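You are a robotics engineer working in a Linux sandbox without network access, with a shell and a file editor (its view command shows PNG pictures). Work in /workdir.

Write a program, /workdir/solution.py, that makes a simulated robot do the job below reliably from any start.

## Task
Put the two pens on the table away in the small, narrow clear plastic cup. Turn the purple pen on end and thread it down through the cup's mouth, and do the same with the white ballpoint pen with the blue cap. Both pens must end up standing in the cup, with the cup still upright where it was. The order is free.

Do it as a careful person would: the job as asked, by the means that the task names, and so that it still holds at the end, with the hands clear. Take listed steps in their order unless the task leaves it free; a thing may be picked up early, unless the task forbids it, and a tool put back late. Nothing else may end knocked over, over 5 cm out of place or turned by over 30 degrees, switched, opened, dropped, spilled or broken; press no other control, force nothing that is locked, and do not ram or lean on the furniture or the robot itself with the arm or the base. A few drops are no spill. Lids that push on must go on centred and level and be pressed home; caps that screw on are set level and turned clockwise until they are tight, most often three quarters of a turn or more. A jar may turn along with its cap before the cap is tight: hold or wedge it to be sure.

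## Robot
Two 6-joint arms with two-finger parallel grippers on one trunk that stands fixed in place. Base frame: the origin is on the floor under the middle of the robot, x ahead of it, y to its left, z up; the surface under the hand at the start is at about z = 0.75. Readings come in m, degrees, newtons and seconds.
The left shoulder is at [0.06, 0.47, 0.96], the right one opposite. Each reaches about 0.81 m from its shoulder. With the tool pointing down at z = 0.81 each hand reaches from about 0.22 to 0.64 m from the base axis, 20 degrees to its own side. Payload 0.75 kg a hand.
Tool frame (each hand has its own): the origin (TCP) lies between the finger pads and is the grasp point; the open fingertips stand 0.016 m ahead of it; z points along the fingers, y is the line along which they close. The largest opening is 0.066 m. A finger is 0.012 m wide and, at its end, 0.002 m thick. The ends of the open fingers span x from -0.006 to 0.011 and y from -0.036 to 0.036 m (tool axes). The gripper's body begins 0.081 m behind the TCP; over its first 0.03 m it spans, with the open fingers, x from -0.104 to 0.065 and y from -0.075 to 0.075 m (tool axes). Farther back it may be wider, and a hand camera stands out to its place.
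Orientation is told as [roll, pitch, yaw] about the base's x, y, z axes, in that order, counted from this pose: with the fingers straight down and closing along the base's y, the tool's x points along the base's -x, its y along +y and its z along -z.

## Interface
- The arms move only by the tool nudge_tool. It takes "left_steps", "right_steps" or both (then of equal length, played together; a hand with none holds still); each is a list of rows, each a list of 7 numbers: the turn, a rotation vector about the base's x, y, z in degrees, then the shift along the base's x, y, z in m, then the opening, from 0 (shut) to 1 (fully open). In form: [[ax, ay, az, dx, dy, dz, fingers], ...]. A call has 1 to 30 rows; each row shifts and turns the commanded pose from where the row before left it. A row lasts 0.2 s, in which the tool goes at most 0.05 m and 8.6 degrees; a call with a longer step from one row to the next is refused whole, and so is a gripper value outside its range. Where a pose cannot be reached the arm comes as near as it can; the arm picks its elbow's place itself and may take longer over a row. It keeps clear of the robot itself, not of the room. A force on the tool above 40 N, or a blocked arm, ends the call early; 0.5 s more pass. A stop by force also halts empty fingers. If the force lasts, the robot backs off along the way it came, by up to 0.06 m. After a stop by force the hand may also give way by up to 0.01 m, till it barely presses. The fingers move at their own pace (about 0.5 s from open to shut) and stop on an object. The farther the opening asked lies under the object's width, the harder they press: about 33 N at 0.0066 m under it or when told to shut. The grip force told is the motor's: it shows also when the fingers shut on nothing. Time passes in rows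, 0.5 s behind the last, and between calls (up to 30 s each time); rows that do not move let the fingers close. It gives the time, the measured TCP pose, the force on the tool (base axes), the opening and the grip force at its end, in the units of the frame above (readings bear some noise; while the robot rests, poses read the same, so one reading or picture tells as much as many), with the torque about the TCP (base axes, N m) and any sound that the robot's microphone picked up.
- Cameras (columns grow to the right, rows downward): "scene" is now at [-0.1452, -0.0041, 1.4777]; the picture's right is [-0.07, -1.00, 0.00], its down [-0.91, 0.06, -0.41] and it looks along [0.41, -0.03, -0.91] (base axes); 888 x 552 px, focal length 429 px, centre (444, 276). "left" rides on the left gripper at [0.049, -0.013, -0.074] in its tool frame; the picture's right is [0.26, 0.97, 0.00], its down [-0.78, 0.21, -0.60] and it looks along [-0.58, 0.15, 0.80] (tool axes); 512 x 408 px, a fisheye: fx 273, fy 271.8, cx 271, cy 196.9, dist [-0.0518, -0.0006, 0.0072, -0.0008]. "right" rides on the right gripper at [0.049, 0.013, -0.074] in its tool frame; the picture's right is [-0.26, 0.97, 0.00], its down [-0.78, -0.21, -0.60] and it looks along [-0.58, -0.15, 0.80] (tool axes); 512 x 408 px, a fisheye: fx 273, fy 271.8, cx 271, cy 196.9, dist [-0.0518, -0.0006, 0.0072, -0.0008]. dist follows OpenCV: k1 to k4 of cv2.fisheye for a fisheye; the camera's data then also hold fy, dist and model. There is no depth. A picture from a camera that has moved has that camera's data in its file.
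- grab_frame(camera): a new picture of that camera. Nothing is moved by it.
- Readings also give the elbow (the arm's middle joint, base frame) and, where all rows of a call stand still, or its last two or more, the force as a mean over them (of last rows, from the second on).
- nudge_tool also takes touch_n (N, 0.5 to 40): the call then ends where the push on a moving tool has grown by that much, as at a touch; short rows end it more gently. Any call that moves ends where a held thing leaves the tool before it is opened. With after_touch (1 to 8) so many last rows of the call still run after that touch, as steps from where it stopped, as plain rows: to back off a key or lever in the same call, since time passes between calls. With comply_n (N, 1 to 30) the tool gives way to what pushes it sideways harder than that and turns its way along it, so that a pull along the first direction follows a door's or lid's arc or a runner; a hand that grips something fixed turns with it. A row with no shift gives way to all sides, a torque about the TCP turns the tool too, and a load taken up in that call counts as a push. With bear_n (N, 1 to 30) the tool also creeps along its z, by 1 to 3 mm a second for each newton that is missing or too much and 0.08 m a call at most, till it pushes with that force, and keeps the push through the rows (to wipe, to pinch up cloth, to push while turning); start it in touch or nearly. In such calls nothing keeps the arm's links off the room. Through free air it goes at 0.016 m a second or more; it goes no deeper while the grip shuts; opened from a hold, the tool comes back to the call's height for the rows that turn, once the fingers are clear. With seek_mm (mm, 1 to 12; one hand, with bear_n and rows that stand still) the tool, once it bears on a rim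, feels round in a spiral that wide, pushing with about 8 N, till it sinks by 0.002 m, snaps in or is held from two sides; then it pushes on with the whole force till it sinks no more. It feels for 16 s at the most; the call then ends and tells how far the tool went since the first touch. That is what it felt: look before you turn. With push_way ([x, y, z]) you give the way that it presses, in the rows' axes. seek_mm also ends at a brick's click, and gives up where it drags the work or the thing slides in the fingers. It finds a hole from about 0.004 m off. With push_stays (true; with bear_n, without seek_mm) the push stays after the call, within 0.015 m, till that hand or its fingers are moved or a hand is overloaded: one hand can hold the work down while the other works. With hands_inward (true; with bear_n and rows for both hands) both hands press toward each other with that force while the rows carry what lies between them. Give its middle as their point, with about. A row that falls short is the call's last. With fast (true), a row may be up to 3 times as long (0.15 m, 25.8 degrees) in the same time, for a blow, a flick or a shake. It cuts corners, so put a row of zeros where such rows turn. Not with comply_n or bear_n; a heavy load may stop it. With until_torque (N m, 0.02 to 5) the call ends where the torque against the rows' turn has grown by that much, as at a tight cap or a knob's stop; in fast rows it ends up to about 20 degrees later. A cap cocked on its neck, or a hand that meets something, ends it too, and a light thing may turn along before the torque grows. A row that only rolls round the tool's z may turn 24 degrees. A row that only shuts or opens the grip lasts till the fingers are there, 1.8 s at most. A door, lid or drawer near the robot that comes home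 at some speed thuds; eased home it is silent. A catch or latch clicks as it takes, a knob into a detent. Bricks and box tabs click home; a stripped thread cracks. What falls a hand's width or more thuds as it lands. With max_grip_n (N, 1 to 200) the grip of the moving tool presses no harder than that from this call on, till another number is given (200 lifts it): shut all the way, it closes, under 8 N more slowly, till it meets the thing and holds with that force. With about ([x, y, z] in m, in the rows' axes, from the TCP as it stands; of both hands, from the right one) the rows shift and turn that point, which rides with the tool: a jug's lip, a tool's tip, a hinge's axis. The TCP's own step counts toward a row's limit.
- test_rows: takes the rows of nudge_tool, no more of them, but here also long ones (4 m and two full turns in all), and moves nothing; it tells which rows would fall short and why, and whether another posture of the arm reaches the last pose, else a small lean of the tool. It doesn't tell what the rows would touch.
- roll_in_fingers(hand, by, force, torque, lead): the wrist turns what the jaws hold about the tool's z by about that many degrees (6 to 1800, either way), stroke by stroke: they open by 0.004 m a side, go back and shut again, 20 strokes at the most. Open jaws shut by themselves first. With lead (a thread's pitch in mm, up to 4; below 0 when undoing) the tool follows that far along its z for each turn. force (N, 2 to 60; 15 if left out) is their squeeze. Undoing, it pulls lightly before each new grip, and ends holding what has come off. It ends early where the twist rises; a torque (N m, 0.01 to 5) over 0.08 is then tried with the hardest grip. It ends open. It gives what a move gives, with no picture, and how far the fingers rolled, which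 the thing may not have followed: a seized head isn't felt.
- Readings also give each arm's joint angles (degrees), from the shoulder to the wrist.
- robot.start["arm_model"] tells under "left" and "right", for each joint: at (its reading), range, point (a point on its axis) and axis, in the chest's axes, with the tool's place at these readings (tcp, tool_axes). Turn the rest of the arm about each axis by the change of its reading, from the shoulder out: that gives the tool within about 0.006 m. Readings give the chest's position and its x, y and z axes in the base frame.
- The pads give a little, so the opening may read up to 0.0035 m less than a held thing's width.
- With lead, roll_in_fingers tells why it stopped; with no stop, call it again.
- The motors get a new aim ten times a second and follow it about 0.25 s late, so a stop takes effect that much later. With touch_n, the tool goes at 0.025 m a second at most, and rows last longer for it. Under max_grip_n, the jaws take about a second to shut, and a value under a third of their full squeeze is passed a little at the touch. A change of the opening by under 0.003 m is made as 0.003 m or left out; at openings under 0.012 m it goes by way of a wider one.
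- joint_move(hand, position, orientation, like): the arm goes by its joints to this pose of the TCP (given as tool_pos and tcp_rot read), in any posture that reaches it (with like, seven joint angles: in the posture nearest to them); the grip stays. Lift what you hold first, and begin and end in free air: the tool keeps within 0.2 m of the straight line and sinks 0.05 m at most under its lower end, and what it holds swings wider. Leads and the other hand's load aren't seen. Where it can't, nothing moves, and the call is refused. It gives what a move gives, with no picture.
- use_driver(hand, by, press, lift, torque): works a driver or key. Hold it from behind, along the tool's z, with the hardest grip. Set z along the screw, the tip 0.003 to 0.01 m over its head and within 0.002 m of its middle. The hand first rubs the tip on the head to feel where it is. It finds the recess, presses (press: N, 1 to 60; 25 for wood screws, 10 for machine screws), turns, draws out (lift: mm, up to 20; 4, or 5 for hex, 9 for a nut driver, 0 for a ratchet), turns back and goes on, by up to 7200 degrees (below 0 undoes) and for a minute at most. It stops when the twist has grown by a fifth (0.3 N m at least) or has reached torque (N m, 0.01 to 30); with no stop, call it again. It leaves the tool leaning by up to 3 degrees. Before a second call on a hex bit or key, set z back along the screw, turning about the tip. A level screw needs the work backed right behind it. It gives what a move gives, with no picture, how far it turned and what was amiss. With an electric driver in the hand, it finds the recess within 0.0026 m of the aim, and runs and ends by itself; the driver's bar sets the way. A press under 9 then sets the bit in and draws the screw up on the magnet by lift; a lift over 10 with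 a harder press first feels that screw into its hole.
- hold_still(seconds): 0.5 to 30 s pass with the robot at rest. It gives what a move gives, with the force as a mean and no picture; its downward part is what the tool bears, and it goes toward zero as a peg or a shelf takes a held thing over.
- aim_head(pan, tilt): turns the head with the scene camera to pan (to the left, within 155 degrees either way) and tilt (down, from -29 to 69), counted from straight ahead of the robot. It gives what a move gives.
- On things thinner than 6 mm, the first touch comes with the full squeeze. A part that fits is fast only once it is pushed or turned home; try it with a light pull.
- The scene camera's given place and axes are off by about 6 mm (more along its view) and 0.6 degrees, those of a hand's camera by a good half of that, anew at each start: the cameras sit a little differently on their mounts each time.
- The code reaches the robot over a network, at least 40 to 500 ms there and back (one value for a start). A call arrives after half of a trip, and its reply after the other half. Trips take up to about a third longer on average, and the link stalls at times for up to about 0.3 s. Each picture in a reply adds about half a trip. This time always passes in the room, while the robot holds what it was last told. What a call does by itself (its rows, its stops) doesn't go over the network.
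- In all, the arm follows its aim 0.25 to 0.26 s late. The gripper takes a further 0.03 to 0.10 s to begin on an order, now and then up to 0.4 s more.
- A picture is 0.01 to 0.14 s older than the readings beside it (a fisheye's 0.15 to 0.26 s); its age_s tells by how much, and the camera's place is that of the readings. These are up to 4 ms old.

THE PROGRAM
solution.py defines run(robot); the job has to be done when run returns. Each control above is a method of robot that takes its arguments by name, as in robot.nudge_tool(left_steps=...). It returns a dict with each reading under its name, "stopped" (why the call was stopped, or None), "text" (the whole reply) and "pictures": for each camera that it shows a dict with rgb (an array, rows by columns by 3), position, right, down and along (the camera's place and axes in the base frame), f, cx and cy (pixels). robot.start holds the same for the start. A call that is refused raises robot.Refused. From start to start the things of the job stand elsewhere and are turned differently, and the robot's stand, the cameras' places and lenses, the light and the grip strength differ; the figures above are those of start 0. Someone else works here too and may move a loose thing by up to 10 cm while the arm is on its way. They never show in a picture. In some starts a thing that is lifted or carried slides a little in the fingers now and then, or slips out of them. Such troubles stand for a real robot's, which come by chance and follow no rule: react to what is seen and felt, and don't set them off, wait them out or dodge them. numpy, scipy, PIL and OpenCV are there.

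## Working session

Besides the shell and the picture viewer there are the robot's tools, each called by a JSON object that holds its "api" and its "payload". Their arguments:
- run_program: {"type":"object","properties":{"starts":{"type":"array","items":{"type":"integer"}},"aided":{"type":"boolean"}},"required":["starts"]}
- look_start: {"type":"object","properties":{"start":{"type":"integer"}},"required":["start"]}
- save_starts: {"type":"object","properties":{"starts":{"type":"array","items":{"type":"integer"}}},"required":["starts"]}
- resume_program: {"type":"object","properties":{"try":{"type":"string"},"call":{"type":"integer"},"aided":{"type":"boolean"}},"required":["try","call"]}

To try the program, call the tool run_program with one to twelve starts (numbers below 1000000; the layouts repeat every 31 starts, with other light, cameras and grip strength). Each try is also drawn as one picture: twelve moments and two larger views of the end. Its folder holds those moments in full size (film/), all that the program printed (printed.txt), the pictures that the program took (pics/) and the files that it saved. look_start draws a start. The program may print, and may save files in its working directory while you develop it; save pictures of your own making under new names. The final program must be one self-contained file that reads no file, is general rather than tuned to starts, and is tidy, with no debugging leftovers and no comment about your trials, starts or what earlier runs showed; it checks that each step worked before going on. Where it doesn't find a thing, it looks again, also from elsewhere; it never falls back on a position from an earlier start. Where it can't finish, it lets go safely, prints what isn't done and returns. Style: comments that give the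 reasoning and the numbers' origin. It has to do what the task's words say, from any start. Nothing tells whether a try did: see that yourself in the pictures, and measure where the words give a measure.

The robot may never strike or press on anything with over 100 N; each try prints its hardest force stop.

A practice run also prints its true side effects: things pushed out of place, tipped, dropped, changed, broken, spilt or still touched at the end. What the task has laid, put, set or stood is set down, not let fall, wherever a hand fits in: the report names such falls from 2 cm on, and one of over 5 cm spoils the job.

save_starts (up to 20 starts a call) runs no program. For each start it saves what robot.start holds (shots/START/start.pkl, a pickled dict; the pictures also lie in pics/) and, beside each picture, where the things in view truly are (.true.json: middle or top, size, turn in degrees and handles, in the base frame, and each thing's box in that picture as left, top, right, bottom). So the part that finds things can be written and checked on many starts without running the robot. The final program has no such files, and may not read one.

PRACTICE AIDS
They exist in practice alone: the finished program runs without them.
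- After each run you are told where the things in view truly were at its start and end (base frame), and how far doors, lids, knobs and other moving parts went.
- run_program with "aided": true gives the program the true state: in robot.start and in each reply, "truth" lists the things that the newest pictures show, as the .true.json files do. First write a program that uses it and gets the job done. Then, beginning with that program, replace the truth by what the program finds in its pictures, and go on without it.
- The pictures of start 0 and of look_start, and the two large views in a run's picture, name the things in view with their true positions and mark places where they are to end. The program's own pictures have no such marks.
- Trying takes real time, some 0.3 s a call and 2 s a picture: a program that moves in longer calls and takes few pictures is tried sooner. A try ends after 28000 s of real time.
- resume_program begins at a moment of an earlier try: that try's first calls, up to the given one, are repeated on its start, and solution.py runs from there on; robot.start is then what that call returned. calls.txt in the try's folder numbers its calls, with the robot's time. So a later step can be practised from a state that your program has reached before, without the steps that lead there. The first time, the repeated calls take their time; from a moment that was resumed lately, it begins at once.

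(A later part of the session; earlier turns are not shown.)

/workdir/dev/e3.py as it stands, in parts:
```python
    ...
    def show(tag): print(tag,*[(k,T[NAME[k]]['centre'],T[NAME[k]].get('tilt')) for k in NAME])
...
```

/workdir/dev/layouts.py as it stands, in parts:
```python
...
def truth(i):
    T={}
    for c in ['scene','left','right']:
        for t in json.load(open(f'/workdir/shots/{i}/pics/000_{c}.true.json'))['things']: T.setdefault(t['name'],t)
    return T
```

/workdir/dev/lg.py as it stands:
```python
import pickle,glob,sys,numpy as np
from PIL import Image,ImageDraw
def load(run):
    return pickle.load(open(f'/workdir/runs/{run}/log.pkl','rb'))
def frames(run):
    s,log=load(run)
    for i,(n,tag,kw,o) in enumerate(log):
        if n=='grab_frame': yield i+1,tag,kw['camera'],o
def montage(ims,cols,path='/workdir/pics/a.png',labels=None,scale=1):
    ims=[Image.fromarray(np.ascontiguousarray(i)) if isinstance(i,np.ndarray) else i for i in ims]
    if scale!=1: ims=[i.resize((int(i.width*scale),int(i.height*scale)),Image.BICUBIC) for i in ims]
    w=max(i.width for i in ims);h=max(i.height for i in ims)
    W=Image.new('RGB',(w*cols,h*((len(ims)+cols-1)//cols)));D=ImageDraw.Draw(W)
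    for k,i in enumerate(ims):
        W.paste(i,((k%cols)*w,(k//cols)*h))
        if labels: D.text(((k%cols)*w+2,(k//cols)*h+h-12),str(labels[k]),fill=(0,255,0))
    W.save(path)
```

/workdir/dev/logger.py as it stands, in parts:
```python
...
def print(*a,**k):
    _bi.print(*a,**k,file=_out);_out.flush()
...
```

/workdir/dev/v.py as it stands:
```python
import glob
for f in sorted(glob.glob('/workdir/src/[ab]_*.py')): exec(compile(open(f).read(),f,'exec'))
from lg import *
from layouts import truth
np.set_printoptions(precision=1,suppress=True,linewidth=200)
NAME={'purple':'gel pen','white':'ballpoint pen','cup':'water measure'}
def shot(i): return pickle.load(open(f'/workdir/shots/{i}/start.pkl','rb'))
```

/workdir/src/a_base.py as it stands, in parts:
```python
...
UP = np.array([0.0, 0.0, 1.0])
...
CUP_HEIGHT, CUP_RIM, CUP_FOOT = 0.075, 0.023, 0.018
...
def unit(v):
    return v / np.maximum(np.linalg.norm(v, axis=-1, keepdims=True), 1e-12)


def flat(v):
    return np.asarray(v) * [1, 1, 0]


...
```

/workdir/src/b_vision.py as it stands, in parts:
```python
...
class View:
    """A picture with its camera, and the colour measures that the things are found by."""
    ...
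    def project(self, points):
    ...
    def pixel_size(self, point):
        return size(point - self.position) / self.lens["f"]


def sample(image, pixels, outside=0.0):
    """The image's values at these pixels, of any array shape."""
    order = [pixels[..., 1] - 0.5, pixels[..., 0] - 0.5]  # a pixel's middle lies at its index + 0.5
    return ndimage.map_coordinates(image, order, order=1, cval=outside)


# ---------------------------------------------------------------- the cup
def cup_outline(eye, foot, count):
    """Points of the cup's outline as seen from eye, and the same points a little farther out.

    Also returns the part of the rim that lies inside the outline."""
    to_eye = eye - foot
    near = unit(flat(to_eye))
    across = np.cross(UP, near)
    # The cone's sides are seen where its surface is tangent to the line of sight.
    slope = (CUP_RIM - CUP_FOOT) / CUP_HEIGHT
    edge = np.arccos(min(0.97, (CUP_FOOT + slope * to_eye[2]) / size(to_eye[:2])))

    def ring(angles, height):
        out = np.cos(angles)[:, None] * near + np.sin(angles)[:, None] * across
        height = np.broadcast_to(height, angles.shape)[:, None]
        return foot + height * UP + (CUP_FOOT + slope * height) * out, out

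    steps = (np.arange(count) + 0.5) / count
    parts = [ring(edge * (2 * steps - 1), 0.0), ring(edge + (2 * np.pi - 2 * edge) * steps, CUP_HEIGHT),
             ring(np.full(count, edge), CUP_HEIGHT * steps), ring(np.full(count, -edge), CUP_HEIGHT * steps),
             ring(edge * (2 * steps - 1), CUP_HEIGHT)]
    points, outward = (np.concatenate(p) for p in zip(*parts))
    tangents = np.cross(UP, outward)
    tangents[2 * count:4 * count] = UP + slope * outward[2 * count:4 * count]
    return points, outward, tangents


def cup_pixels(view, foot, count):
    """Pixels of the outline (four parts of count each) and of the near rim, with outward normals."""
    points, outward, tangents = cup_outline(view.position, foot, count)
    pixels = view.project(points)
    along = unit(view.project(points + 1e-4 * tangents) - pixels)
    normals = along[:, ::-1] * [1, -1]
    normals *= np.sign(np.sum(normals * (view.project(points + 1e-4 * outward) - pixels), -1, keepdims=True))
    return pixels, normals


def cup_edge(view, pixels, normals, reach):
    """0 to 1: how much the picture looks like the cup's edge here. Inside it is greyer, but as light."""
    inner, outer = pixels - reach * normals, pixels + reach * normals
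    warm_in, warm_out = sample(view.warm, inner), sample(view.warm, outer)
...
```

View /workdir/pics/a.png

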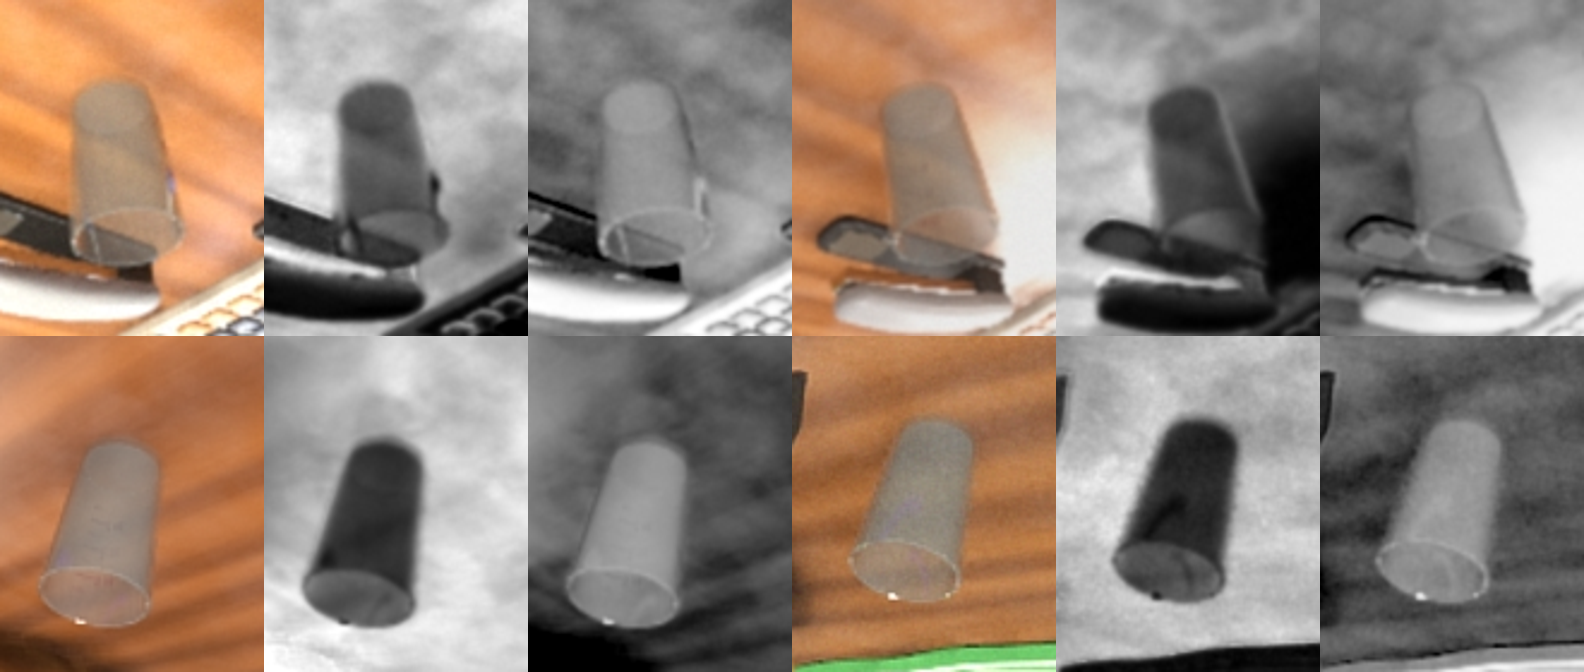

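```bash
cd /workdir && cat dev/layouts.py && ls runs/007_start28 runs/007_start28/pics | head -60 && cat runs/007_start28/out.txt && cat shots/0/pics/*scene.true.json | head -c 3000
```

```text
import json,numpy as np
def truth(i):
    T={}
    for c in ['scene','left','right']:
        for t in json.load(open(f'/workdir/shots/{i}/pics/000_{c}.true.json'))['things']: T.setdefault(t['name'],t)
    return T
runs/007_start28:
calls.txt
film
film.png
log.pkl
out.txt
pics
printed.txt
solution.py

runs/007_start28/pics:
000_left.json
000_left.png
000_right.json
000_right.png
000_scene.json
000_scene.png
005_scene.json
005_scene.png
007_left.json
007_left.png
015_left.json
015_left.png
027_left.json
027_left.png
031_left.json
031_left.png
036_right.json
036_right.png
037_scene.json
037_scene.png
043_right.json
043_right.png
044_scene.json
044_scene.png
051_right.json
051_right.png
052_scene.json
052_scene.png
059_left.json
059_left.png
064_right.json
064_right.png
065_scene.json
065_scene.png
068_right.json
068_right.png
069_scene.json
069_scene.png
071_right.json
071_right.png
072_scene.json
072_scene.png
074_right.json
074_right.png
078_right.json
078_right.png
085_scene.json
085_scene.png
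087_right.json
white touch z 0.7673 [ 3.2 -3.3 13.4] 5.7
gap 0.0093
gap 0.0092
above ('purple', [0.37, -0.052, 0.757], 0) ('white', [0.516, 0.099, 0.927], 88) ('cup', [0.521, 0.091, 0.788], 0)
err [ 0.0019 -0.0055 -0.0095] -2
above ('purple', [0.37, -0.052, 0.757], 0) ('white', [0.519, 0.096, 0.914], 89) ('cup', [0.521, 0.091, 0.788], 0)
err [-0.0011 -0.0025  0.0035] -1
in ('purple', [0.37, -0.052, 0.757], 0) ('white', [0.517, 0.096, 0.884], 90) ('cup', [0.521, 0.091, 0.788], 0)
in ('purple', [0.37, -0.052, 0.757], 0) ('white', [0.519, 0.095, 0.856], 90) ('cup', [0.521, 0.091, 0.788], 0)
in ('purple', [0.37, -0.052, 0.757], 0) ('white', [0.519, 0.095, 0.831], 89) ('cup', [0.521, 0.091, 0.788], 0)
released ('purple', [0.37, -0.052, 0.757], 0) ('white', [0.52, 0.096, 0.826], 90) ('cup', [0.521, 0.091, 0.788], 0)
after ('purple', [0.37, -0.052, 0.757], 0) ('white', [0.52, 0.096, 0.826], 90) ('cup', [0.521, 0.091, 0.788], 0)
purple touch z 0.7671 [-1.5 -3.1 16.7] 6.4
gap 0.0158
gap 0.0157
above ('purple', [0.502, 0.077, 0.917], 76) ('white', [0.52, 0.096, 0.826], 90) ('cup', [0.521, 0.091, 0.788], 0)
err [0.0114 0.0047 0.0005] -14
above ('purple', [0.513, 0.082, 0.917], 91) ('white', [0.52, 0.096, 0.826], 90) ('cup', [0.521, 0.091, 0.788], 0)
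err [ 0.0004 -0.0003  0.0005] 1
in ('purple', [0.513, 0.082, 0.888], 91) ('white', [0.52, 0.096, 0.827], 90) ('cup', [0.521, 0.091, 0.788], 0)
in ('purple', [0.514, 0.082, 0.857], 90) ('white', [0.518, 0.096, 0.827], 90) ('cup', [0.519, 0.089, 0.788], 0)
in ('purple', [0.513, 0.082, 0.829], 90) ('white', [0.518, 0.094, 0.826], 90) ('cup', [0.519, 0.089, 0.788], 0)
released ('purple', [0.512, 0.084, 0.826], 90) ('white', [0.518, 0.095, 0.826], 90) ('cup', [0.519, 0.089, 0.788], 0)
after ('purple', [0.512, 0.084, 0.826], 90) ('white', [0.518, 0.095, 0.826], 90) ('cup', [0.519, 0.089, 0.788], 0)
{"time_s": 0.0, "things": [{"name": "gel pen", "centre": [0.432, 0.001, 0.757], "size": [0.017, 0.145, 0.015], "yaw": 5.0, "tilt": 0, "foot_top_z": [0.75, 0.765], "box": [391, 159, 461, 176]}, {"name": "water measure", "centre": [0.347, 0.021, 0.788], "size": [0.048, 0.046, 0.075], "yaw": 2.0, "tilt": 0, "foot_top_z": [0.75, 0.825], "box": [403, 171, 430, 213]}, {"name": "ballpoint pen", "centre": [0.37, 0.139, 0.755], "size": [0.01, 0.145, 0.009], "yaw": -110.0, "tilt": 0, "foot_top_z": [0.75, 0.759], "box": [345, 169, 374, 229]}, {"name": "PAID stamp", "centre": [0.32, 0.3, 0.789], "size": [0.062, 0.032, 0.078], "yaw": -90.0, "tilt": 0, "foot_top_z": [0.75, 0.828], "handles": [[0.32, 0.3, 0.811]], "box": [257, 200, 294, 233]}, {"name": "apple", "centre": [0.6, -0.253, 0.788], "size": [0.075, 0.075, 0.066], "yaw": 90.0, "tilt": 0, "foot_top_z": [0.755, 0.821], "box": [520, 70, 556, 108]}, {"name": "ink pad", "centre": [0.49, 0.29, 0.758], "size": [0.11, 0.144, 0.016], "yaw": -90.0, "tilt": 0, "foot_top_z": [0.75, 0.766], "box": [257, 127, 317, 187]}, {"name": "orange", "centre": [0.553, -0.325, 0.788], "corners": [[0.519, -0.31, 0.782], [0.532, -0.358, 0.785], [0.585, -0.343, 0.795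], [0.573, -0.296, 0.783]], "top_z": 0.825, "box": [556, 82, 593, 116]}, {"name": "stapler arm", "centre": [0.63, 0.131, 0.791], "handles": [[0.63, 0.09, 0.806]], "moves": "turns", "axis": [1.0, 0.0, 0.0], "pivot": [0.63, 0.189, 0.774], "now": -0.0, "shut_open": [0.0, 9.0], "box": [328, 77, 393, 101]}, {"name": "fruit bowl", "centre": [0.6, -0.3, 0.786], "size": [0.24, 0.228, 0.071], "yaw": 90.0, "tilt": 0, "foot_top_z": [0.75, 0.821], "box": [510, 36, 620, 129]}, {"name": "water bill envelope", "centre": [0.37, 0.43, 0.752], "size": [0.105, 0.2, 0.004], "yaw": 96.0, "tilt": 0, "foot_top_z": [0.75, 0.754], "box": [185, 166, 242, 257]}, {"name": "stapler", "centre": [0.63, 0.13, 0.766], "size": [0.15, 0.038, 0.032], "yaw": 90.0, "tilt": 0, "foot_top_z": [0.75, 0.782], "box": [331, 94, 398, 111]}, {"name": "apple", "centre": [0.641, -0.324, 0.788], "size": [0.075, 0.075, 0.066], "yaw": -170.0, "tilt": 0, "foot_top_z": [0.755, 0.821], "box": [549, 52, 583, 92]}]}
```

```bash
cd /workdir/dev && cat > /tmp/s1.py <<'E'
import sys; sys.path.insert(0,'/workdir/dev')
from v import *
fr=list(frames('007_start28'))
for c,t,cam,o in fr: print(c,t,cam,end=' | ')
sel=[o['pictures'][cam]['rgb'] for c,t,cam,o in fr if cam!='scene' and t.split()[0] in('hover1','hover2','held','above','in','after')]
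lab=[t+' '+cam for c,t,cam,o in fr if cam!='scene' and t.split()[0] in('hover1','hover2','held','above','in','after')]
idx=[0,1,2,3,7,8,9,10,11,13,16,17]
montage([sel[i] for i in idx],4,labels=[lab[i] for i in idx])
sel=[o['pictures'][cam]['rgb'] for c,t,cam,o in fr if cam=='scene']
lab=[t for c,t,cam,o in fr if cam=='scene']
idx=[0,2,7,10,13,14]
montage([sel[i] for i in idx],2,'/workdir/pics/b.png',labels=[lab[i] for i in idx])
E
python3 /tmp/s1.py
```

```text
4 survey scene | 6 hover1 white left | 12 hover2 white left | 22 down white left | 25 held white left | 28 cup white right | 29 cup white scene | 34 above white right | 35 above white scene | 41 above white right | 42 above white scene | 48 own white left | 52 in white right | 53 in white scene | 56 in white right | 57 in white scene | 59 in white right | 60 in white scene | 62 released white right | 65 after white right | 70 survey scene | 72 hover1 purple right | 78 hover2 purple right | 91 down purple right | 94 held purple right | 97 cup purple left | 98 cup purple scene | 104 above purple left | 105 above purple scene | 108 above purple left | 109 above purple scene | 115 own purple right | 118 in purple left | 119 in purple scene | 123 in purple left | 124 in purple scene | 126 in purple left | 127 in purple scene | 129 released purple left | 132 after purple left | 137 survey scene | 
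```

View /workdir/pics/a.png

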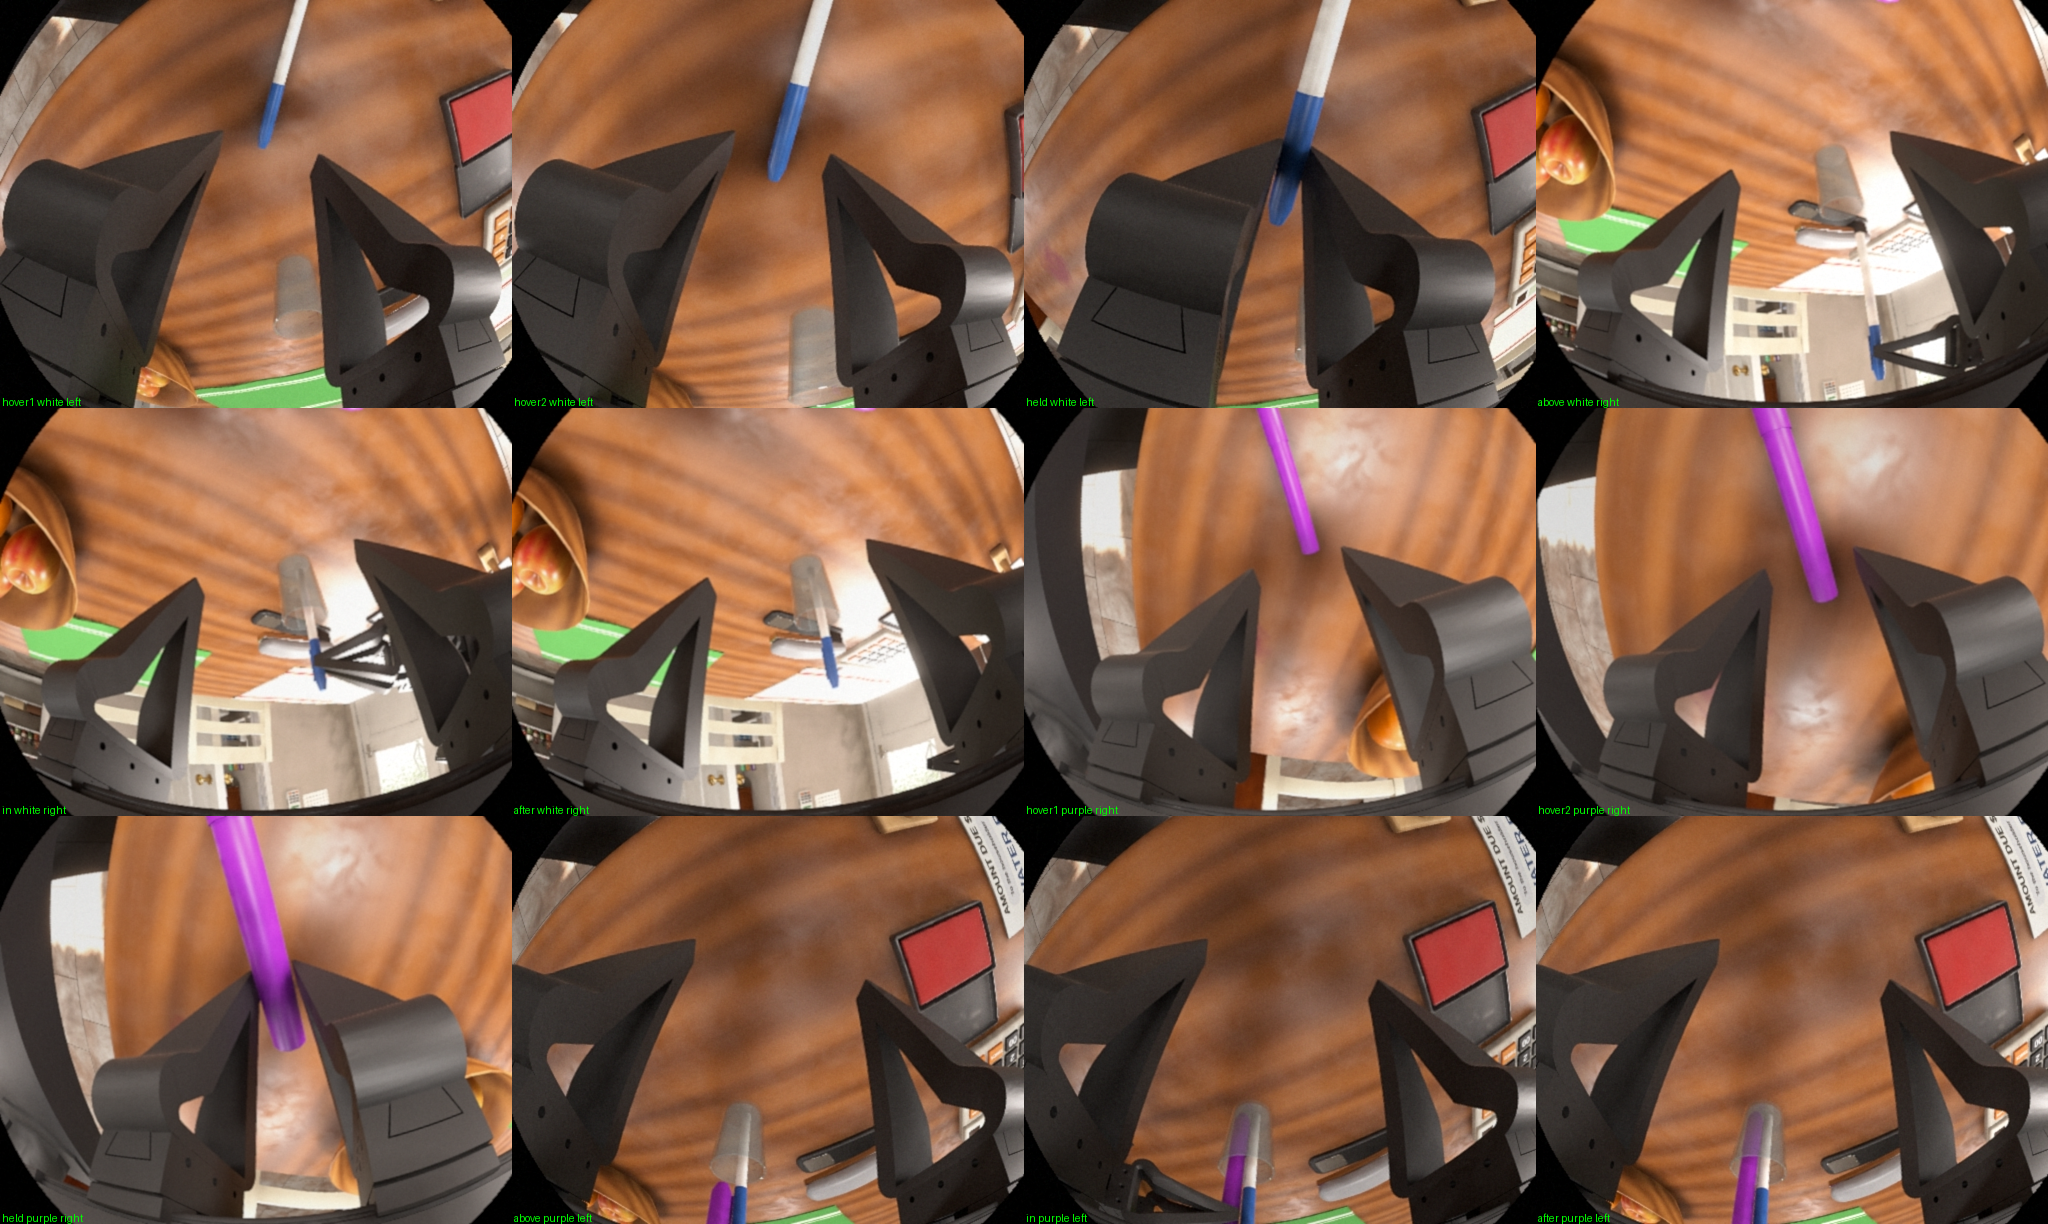

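View /workdir/pics/b.png

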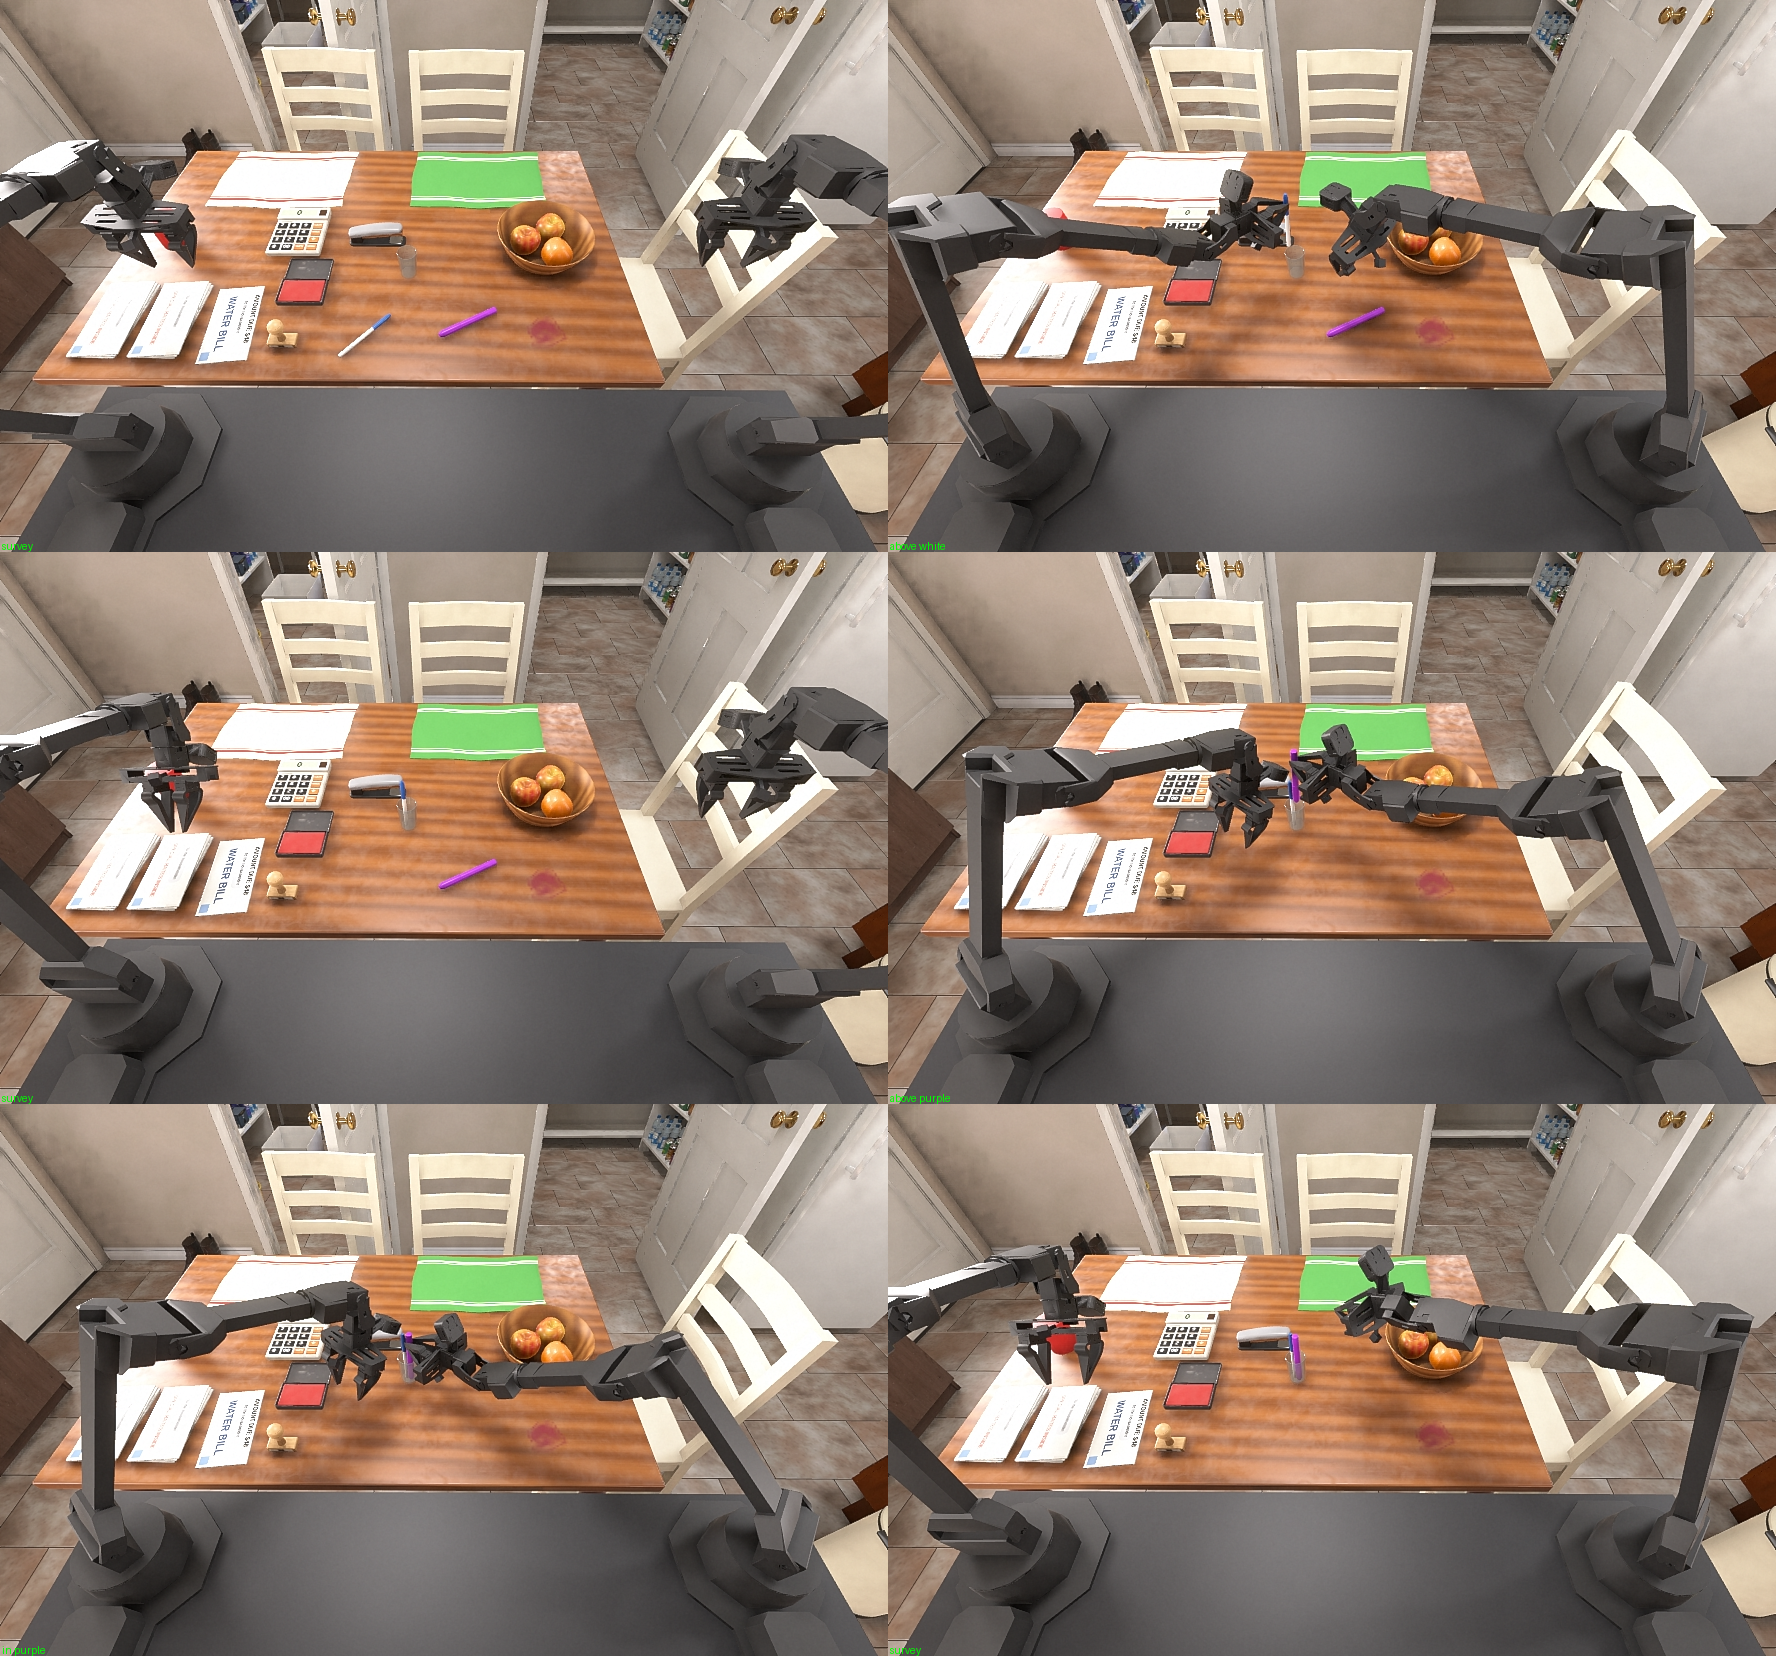

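```bash
cd /workdir && python3 - <<'E'
s=open('src/b_vision.py').read()
i=s.index('# ---------------------------------------------------------------- the cup')
s=s[:i]+'''# ---------------------------------------------------------------- the cup
def cup_outline(view, foot, count):
    """Pixels and outward normals of the cup's outline: foot, rim and two sides, count of each."""
    foot = foot[..., None, :]
    to_eye = view.position - foot
    near = unit(flat(to_eye))
    across = np.cross(UP, near)
    # The cone's sides are seen where its surface is tangent to the line of sight.
    slope = (CUP_RIM - CUP_FOOT) / CUP_HEIGHT
    edge = np.arccos(np.minimum(0.97, (CUP_FOOT + slope * to_eye[..., 2]) / np.linalg.norm(flat(to_eye), axis=-1)))
    steps, ones = (np.arange(count) + 0.5) / count, np.ones(count)
    angles = np.concatenate([edge * (2 * steps - 1), edge + 2 * (np.pi - edge) * steps, edge * ones, -edge * ones], -1)
    heights = CUP_HEIGHT * np.concatenate([0 * ones, ones, steps, steps])[:, None]
    outward = np.cos(angles)[..., None] * near + np.sin(angles)[..., None] * across
    points = foot + heights * UP + (CUP_FOOT + slope * heights) * outward
    tangents = np.cross(UP, outward)
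    tangents[..., 2 * count:, :] = UP + slope * outward[..., 2 * count:, :]
    pixels = view.project(points)
    normals = unit(view.project(points + 1e-4 * tangents) - pixels)[..., ::-1] * [1, -1]
    normals *= np.sign(np.sum(normals * (view.project(points + 1e-4 * outward) - pixels), -1, keepdims=True))
    return pixels, normals


def cup_edge(view, pixels, normals, reach):
    """0 to 1: how much the picture looks like the cup's edge here. Inside it is greyer, but about as light."""
    inner, outer = pixels - reach * normals, pixels + reach * normals
    warm_in, warm_out = sample(view.warm, inner), sample(view.warm, outer)
    step = np.maximum(warm_out - warm_in, 0) / (np.maximum(warm_out, 0) + 0.1)
    as_light = np.clip(2.5 - np.abs(sample(view.light, inner) - sample(view.light, outer)) / 0.2, 0, 1)
    return step / (step + 0.1) * as_light * (sample(view.purple, inner) < 0.08)


def cup_score(view, foot, reach):
    """0 to 1; high only where foot, rim and both sides show."""
    parts = cup_edge(view, *cup_outline(view, foot, 10), reach).reshape(*foot.shape[:-1], 4, 10).mean(-1)
    return np.exp(np.log(parts + 0.1).mean(-1)) - 0.1


def search_cup(view, middle, span):
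    """The likeliest place of the cup's foot within span of middle, and its score."""
    ticks = np.arange(-span, span, 0.004)
    feet = middle + np.stack(np.meshgrid(ticks, ticks, [0.0]), -1).reshape(-1, 3)
    scores = cup_score(view, feet, max(2.0, 0.003 / view.pixel_size(middle)))
    return feet[scores.argmax()], scores.max()


def fit_outline(model, unknowns):
    """Fits the outline to the edges beside it. model(x) gives (view, foot); x counts in standard deviations."""
    x = np.zeros(unknowns)
    for reach in (5, 3, 2, 2):
        view, foot = model(x)
        pixels, normals = cup_outline(view, foot, 24)
        offsets = np.linspace(-reach, reach, 41)
        edges = cup_edge(view, pixels[:, None] + offsets[:, None] * normals[:, None], normals[:, None], 1.3)
        peaks = np.maximum(edges - 0.8 * edges.max(1, keepdims=True), 0) + 1e-9
        found = pixels + normals * (peaks @ offsets / peaks.sum(1))[:, None]
        weights = edges.max(1) ** 2

        def misses(x):
            off = np.sum((cup_outline(*model(x), 24)[0] - found) * normals, -1)
            return np.concatenate([weights * np.arctan(off / 0.7), 0.5 * x])  # arctan: stray edges count little

        x = least_squares(misses, x, diff_step=None, x_scale=1.0, max_nfev=20).x
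    return model(x)
'''
open('src/b_vision.py','w').write(s)
E
cat > /tmp/s2.py <<'E'
import sys,time; sys.path.insert(0,'/workdir/dev')
from v import *
ims=[];lab=[]
for i in range(40):
    s=shot(i);v=View(s['pictures']['scene']);T=truth(i)
    c=np.array(T['water measure']['centre']);c[2]=.75
    t=time.time()
    f,sc=search_cup(v,np.array([.5,0,.75]),.3)
    ticks=np.arange(-.3,.3,.004);feet=np.array([.5,0,.75])+np.stack(np.meshgrid(ticks,ticks,[0.]),-1).reshape(-1,3)
    S=cup_score(v,feet,2.0);far=np.linalg.norm(feet-c,axis=1)>.04
    _,f2=fit_outline(lambda x:(v,f+.01*np.append(x,0)),2)
    print(i,'score %.2f true %.2f other %.2f'%(sc,S[~far].max(),S[far].max()),feet[far][S[far].argmax()]*100,(f-c)*1000,(f2-c)*1000,'%.1fs'%(time.time()-t))
    p=v.project(c+.04*UP).astype(int);im=Image.fromarray(s['pictures']['scene']['rgb']).crop((p[0]-32,p[1]-32,p[0]+32,p[1]+32)).resize((192,192),Image.BICUBIC)
    D=ImageDraw.Draw(im)
    for q in (cup_outline(v,f2,8)[0]-p+32)*3: D.point(tuple(q),fill=(0,255,255))
    ims.append(im);lab.append(i)
montage(ims,10,labels=lab)
E
python3 /tmp/s2.py
```

```text
0 score 0.53 true 0.53 other 0.50 [ 60.4 -18.   75. ] [-7. -5.  0.] [-5.4 -4.9  0. ] 1.0s
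1 score 0.63 true 0.63 other 0.48 [60.4  3.6 75. ] [5. 5. 0.] [8.5 3.9 0. ] 0.8s
2 score 0.65 true 0.65 other 0.47 [52.4 20.8 75. ] [4. 5. 0.] [2.5 8.8 0. ] 0.8s
3 score 0.66 true 0.66 other 0.51 [76.   3.2 75. ] [-7.  2.  0.] [-5.  -0.1  0. ] 0.8s
4 score 0.81 true 0.81 other 0.46 [55.6 29.6 75. ] [-4.  1.  0.] [-4.1  0.3  0. ] 0.8s
5 score 0.62 true 0.62 other 0.56 [ 54.  -16.4  75. ] [-1.  0.  0.] [ 6. -1.  0.] 0.8s
6 score 0.79 true 0.79 other 0.48 [ 66.  -24.8  75. ] [ -3. -14.   0.] [ -0.4 -11.    0. ] 0.8s
7 score 0.81 true 0.81 other 0.56 [ 58. -24.  75.] [ 12. -12.   0.] [ 12.8 -10.5   0. ] 0.8s
8 score 0.48 true 0.47 other 0.48 [ 54.4 -28.4  75. ] [ 208. -387.    0.] [ 212.9 -393.2    0. ] 0.8s
9 score 0.75 true 0.75 other 0.45 [62.   3.2 75. ] [-7.  4.  0.] [-7.   3.6  0. ] 0.8s
10 score 0.52 true 0.52 other 0.42 [64.  14.8 75. ] [1. 0. 0.] [ 2.3 -2.1  0. ] 0.8s
11 score 0.81 true 0.81 other 0.49 [60.8  3.6 75. ] [-4. -4.  0.] [-4.6 -3.   0. ] 0.8s
12 score 0.68 true 0.68 other 0.52 [ 60.4 -20.4  75. ] [-15.  13.   0.] [-14.9  13.4   0. ] 0.8s
13 score 0.81 true 0.81 other 0.60 [ 56.8 -29.2  75. ] [ 0. -6.  0.] [ 1.3 -4.8  0. ] 0.8s
14 score 0.82 true 0.82 other 0.52 [ 62.4 -21.2  75. ] [-7.  6.  0.] [-4.1  5.7  0. ] 0.8s
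15 score 0.74 true 0.74 other 0.51 [74.8 13.2 75. ] [11. -7.  0.] [12.8 -8.4  0. ] 0.9s
16 score 0.80 true 0.80 other 0.51 [76.4 -5.6 75. ] [3. 7. 0.] [4.2 7.3 0. ] 0.8s
17 score 0.76 true 0.76 other 0.43 [74.8 14.  75. ] [13.  4.  0.] [10.3  2.4  0. ] 0.8s
18 score 0.70 true 0.70 other 0.54 [76.8 -1.6 75. ] [7. 3. 0.] [10.5  4.4  0. ] 0.9s
19 score 0.78 true 0.78 other 0.52 [67.6 15.2 75. ] [1. 0. 0.] [3.6 0.3 0. ] 0.9s
20 score 0.68 true 0.68 other 0.47 [ 60. -22.  75.] [-1. -8.  0.] [ 0.7 -6.6  0. ] 0.8s
21 score 0.79 true 0.79 other 0.49 [58.4  6.8 75. ] [-12.  -8.   0.] [-11.7  -9.    0. ] 0.8s
22 score 0.79 true 0.79 other 0.46 [ 72.4 -28.4  75. ] [-7.  4.  0.] [-5.8  2.6  0. ] 0.8s
23 score 0.79 true 0.79 other 0.49 [64.8 -2.4 75. ] [7. 7. 0.] [6.4 8.1 0. ] 0.8s
24 score 0.71 true 0.71 other 0.58 [ 56.4 -26.8  75. ] [ 8. -5.  0.] [ 9.1 -5.3  0. ] 0.8s
25 score 0.65 true 0.65 other 0.51 [56.8 12.4 75. ] [20.  7.  0.] [17.4  7.3  0. ] 0.8s
26 score 0.81 true 0.81 other 0.68 [ 64.4 -24.   75. ] [ 8. -3.  0.] [ 9.4 -2.8  0. ] 0.8s
27 score 0.66 true 0.66 other 0.43 [56.8  0.4 75. ] [-19.  -5.   0.] [-13.7  -1.    0. ] 0.8s
28 score 0.73 true 0.73 other 0.59 [ 57.2 -19.6  75. ] [-13.  -3.   0.] [-9.3 -2.5  0. ] 0.8s
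29 score 0.64 true 0.58 other 0.64 [ 56.8 -26.8  75. ] [ -29. -320.    0.] [ -17.9 -323.3    0. ] 0.8s
30 score 0.79 true 0.79 other 0.49 [67.2  5.2 75. ] [-10.  -3.   0.] [-9.4 -3.3  0. ] 0.9s
31 score 0.57 true 0.57 other 0.54 [ 56.  -21.6  75. ] [ -7. -13.   0.] [ -7.2 -10.1   0. ] 0.8s
32 score 0.67 true 0.67 other 0.45 [48.   3.2 75. ] [ 5. -3.  0.] [-1.2 -3.4  0. ] 0.7s
33 score 0.62 true 0.62 other 0.50 [54.  26.8 75. ] [-12.   5.   0.] [-9.8  5.5  0. ] 0.9s
34 score 0.78 true 0.78 other 0.59 [78.4 17.6 75. ] [ 9. 10.  0.] [9.5 8.6 0. ] 0.7s
35 score 0.83 true 0.83 other 0.58 [ 62. -30.  75.] [16. -7.  0.] [15.8 -6.7  0. ] 0.8s
36 score 0.82 true 0.82 other 0.49 [79.2 20.8 75. ] [23.  4.  0.] [23.   4.4  0. ] 0.8s
37 score 0.72 true 0.72 other 0.60 [ 57.2 -27.2  75. ] [ 1. 10.  0.] [-3.3  9.8  0. ] 0.8s
38 score 0.73 true 0.73 other 0.54 [ 60.4 -21.6  75. ] [ 8. 12.  0.] [ 9.  14.5  0. ] 0.8s
39 score 0.71 true 0.71 other 0.57 [ 55.2 -22.   75. ] [-16.  -7.   0.] [-13.7  -7.3   0. ] 0.8s
```

View /workdir/pics/a.png

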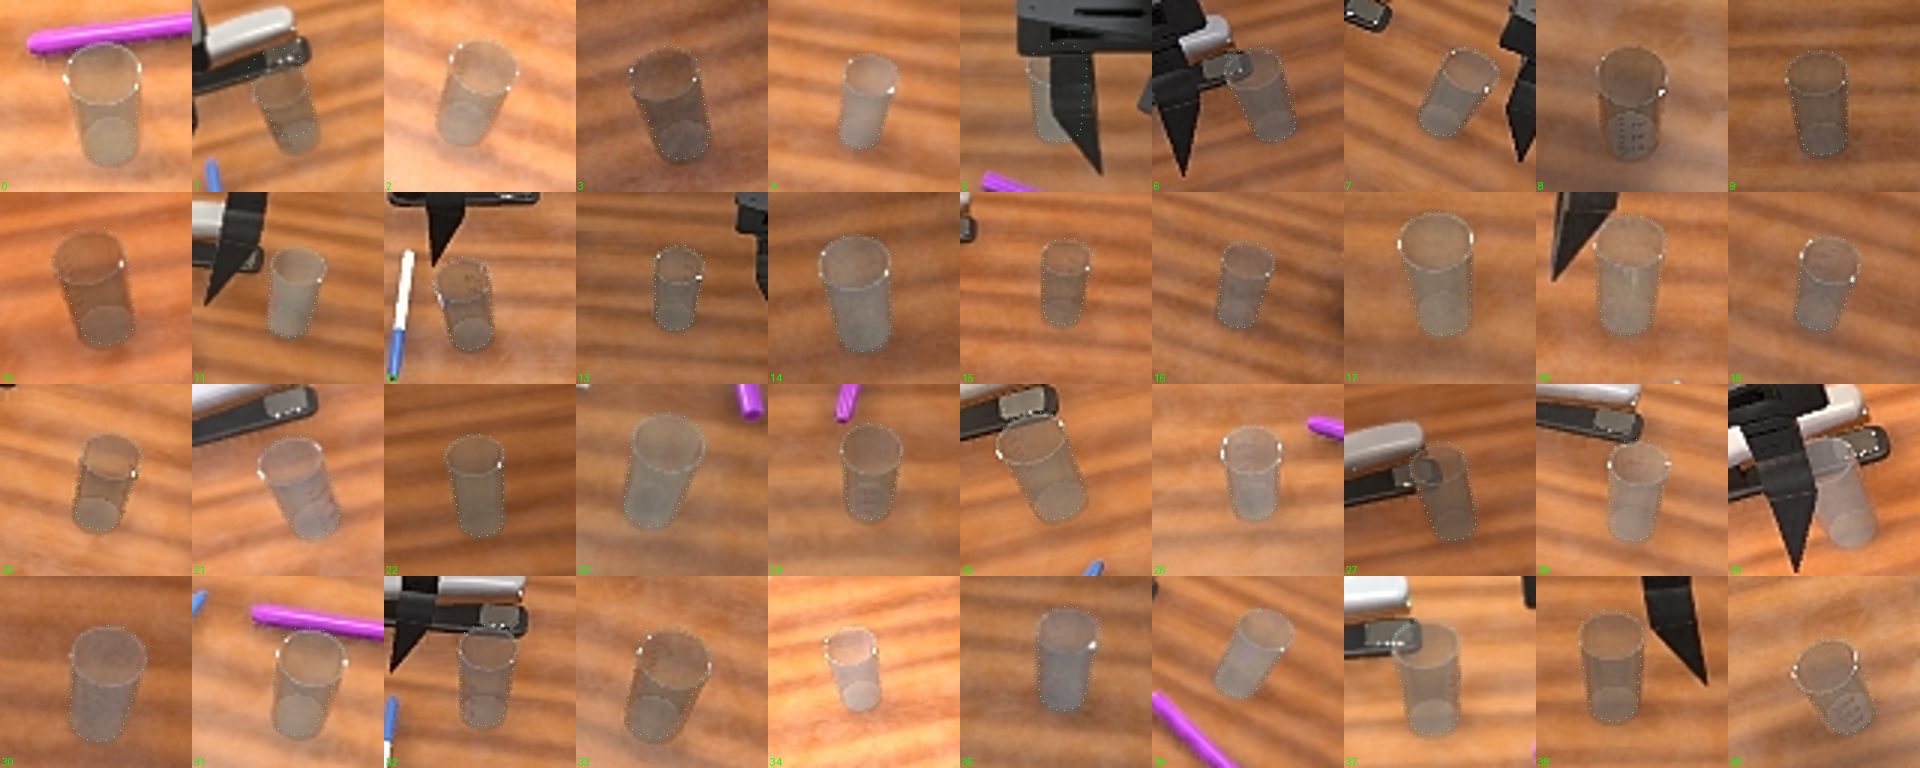

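```bash
cd /workdir && python3 - <<'E'
s=open('src/b_vision.py').read()
a=s.index('def cup_score');b=s.index('def search_cup')
s=s[:a]+'''def cup_score(view, foot, reach):
    """0 to 1; high only where foot, rim and both sides show, and even wood lies round the lower half."""
    pixels, normals = cup_outline(view, foot, 10)
    parts = cup_edge(view, pixels, normals, reach).reshape(*foot.shape[:-1], 4, 10).mean(-1)
    low = np.r_[0:10, 20:26, 30:36]
    evenness = 1.0
    for side in (-1.5, 1.5, 3):
        ring = pixels[..., low, :] + side * reach * normals[..., low, :]
        for image, usual in ((view.warm, 0.06), (view.light, 0.2)):
            values = sample(image, ring)
            evenness *= np.mean(1 / (1 + ((values - np.median(values, -1)[..., None]) / usual) ** 4), -1) ** 0.5
    return (np.exp(np.log(parts + 0.1).mean(-1)) - 0.1) * evenness


'''+s[b:]
open('src/b_vision.py','w').write(s)
E
sed -i 's/print(i,.score.*/print(i,"%.2f %.2f"%(S[~far].max(),S[far].max()),end=" | ")/' /tmp/s2.py; python3 /tmp/s2.py
```

```text
0 0.40 0.24 | 1 0.47 0.37 | 2 0.52 0.25 | 3 0.55 0.31 | 4 0.69 0.31 | 5 0.20 0.30 | 6 0.74 0.34 | 7 0.73 0.39 | 8 0.31 0.27 | 9 0.61 0.33 | 10 0.34 0.22 | 11 0.66 0.30 | 12 0.54 0.34 | 13 0.73 0.35 | 14 0.71 0.26 | 15 0.68 0.36 | 16 0.69 0.29 | 17 0.65 0.25 | 18 0.62 0.24 | 19 0.73 0.28 | 20 0.57 0.25 | 21 0.72 0.35 | 22 0.69 0.26 | 23 0.64 0.29 | 24 0.66 0.33 | 25 0.60 0.32 | 26 0.69 0.28 | 27 0.61 0.32 | 28 0.69 0.29 | 29 0.29 0.30 | 30 0.73 0.28 | 31 0.45 0.25 | 32 0.54 0.37 | 33 0.49 0.25 | 34 0.73 0.34 | 35 0.72 0.39 | 36 0.69 0.29 | 37 0.65 0.30 | 38 0.65 0.34 | 39 0.56 0.32 | 
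```

```bash
cd /workdir && cat > /tmp/s3.py <<'E'
import sys,time; sys.path.insert(0,'/workdir/dev')
from v import *
ims=[];lab=[]
for i in [8,10,0,31,1,7,15,21,32,35,13,12]:
    s=shot(i);v=View(s['pictures']['scene']);T=truth(i)
    c=np.array(T['water measure']['centre']);c[2]=.75
    ticks=np.arange(-.3,.3,.004);feet=np.array([.5,0,.75])+np.stack(np.meshgrid(ticks,ticks,[0.]),-1).reshape(-1,3)
    S=cup_score(v,feet,2.0);far=np.linalg.norm(feet-c,axis=1)>.04
    for m in (~far,far):
        f=feet[m][S[m].argmax()]
        p=v.project(f+.04*UP).astype(int)
        for src in (s['pictures']['scene']['rgb'],np.clip(v.warm*500,0,255).astype(np.uint8)):
            im=Image.fromarray(src).convert('RGB').crop((p[0]-32,p[1]-32,p[0]+32,p[1]+32)).resize((192,192),Image.BICUBIC)
            D=ImageDraw.Draw(im)
            for q in (cup_outline(v,f,8)[0]-p+32)*3: D.point(tuple(q),fill=(0,255,255))
            ims.append(im);lab.append('%d %.2f'%(i,S[m].max()))
montage(ims,8,labels=lab)
E
python3 /tmp/s3.py
```

```text
(no output)
```

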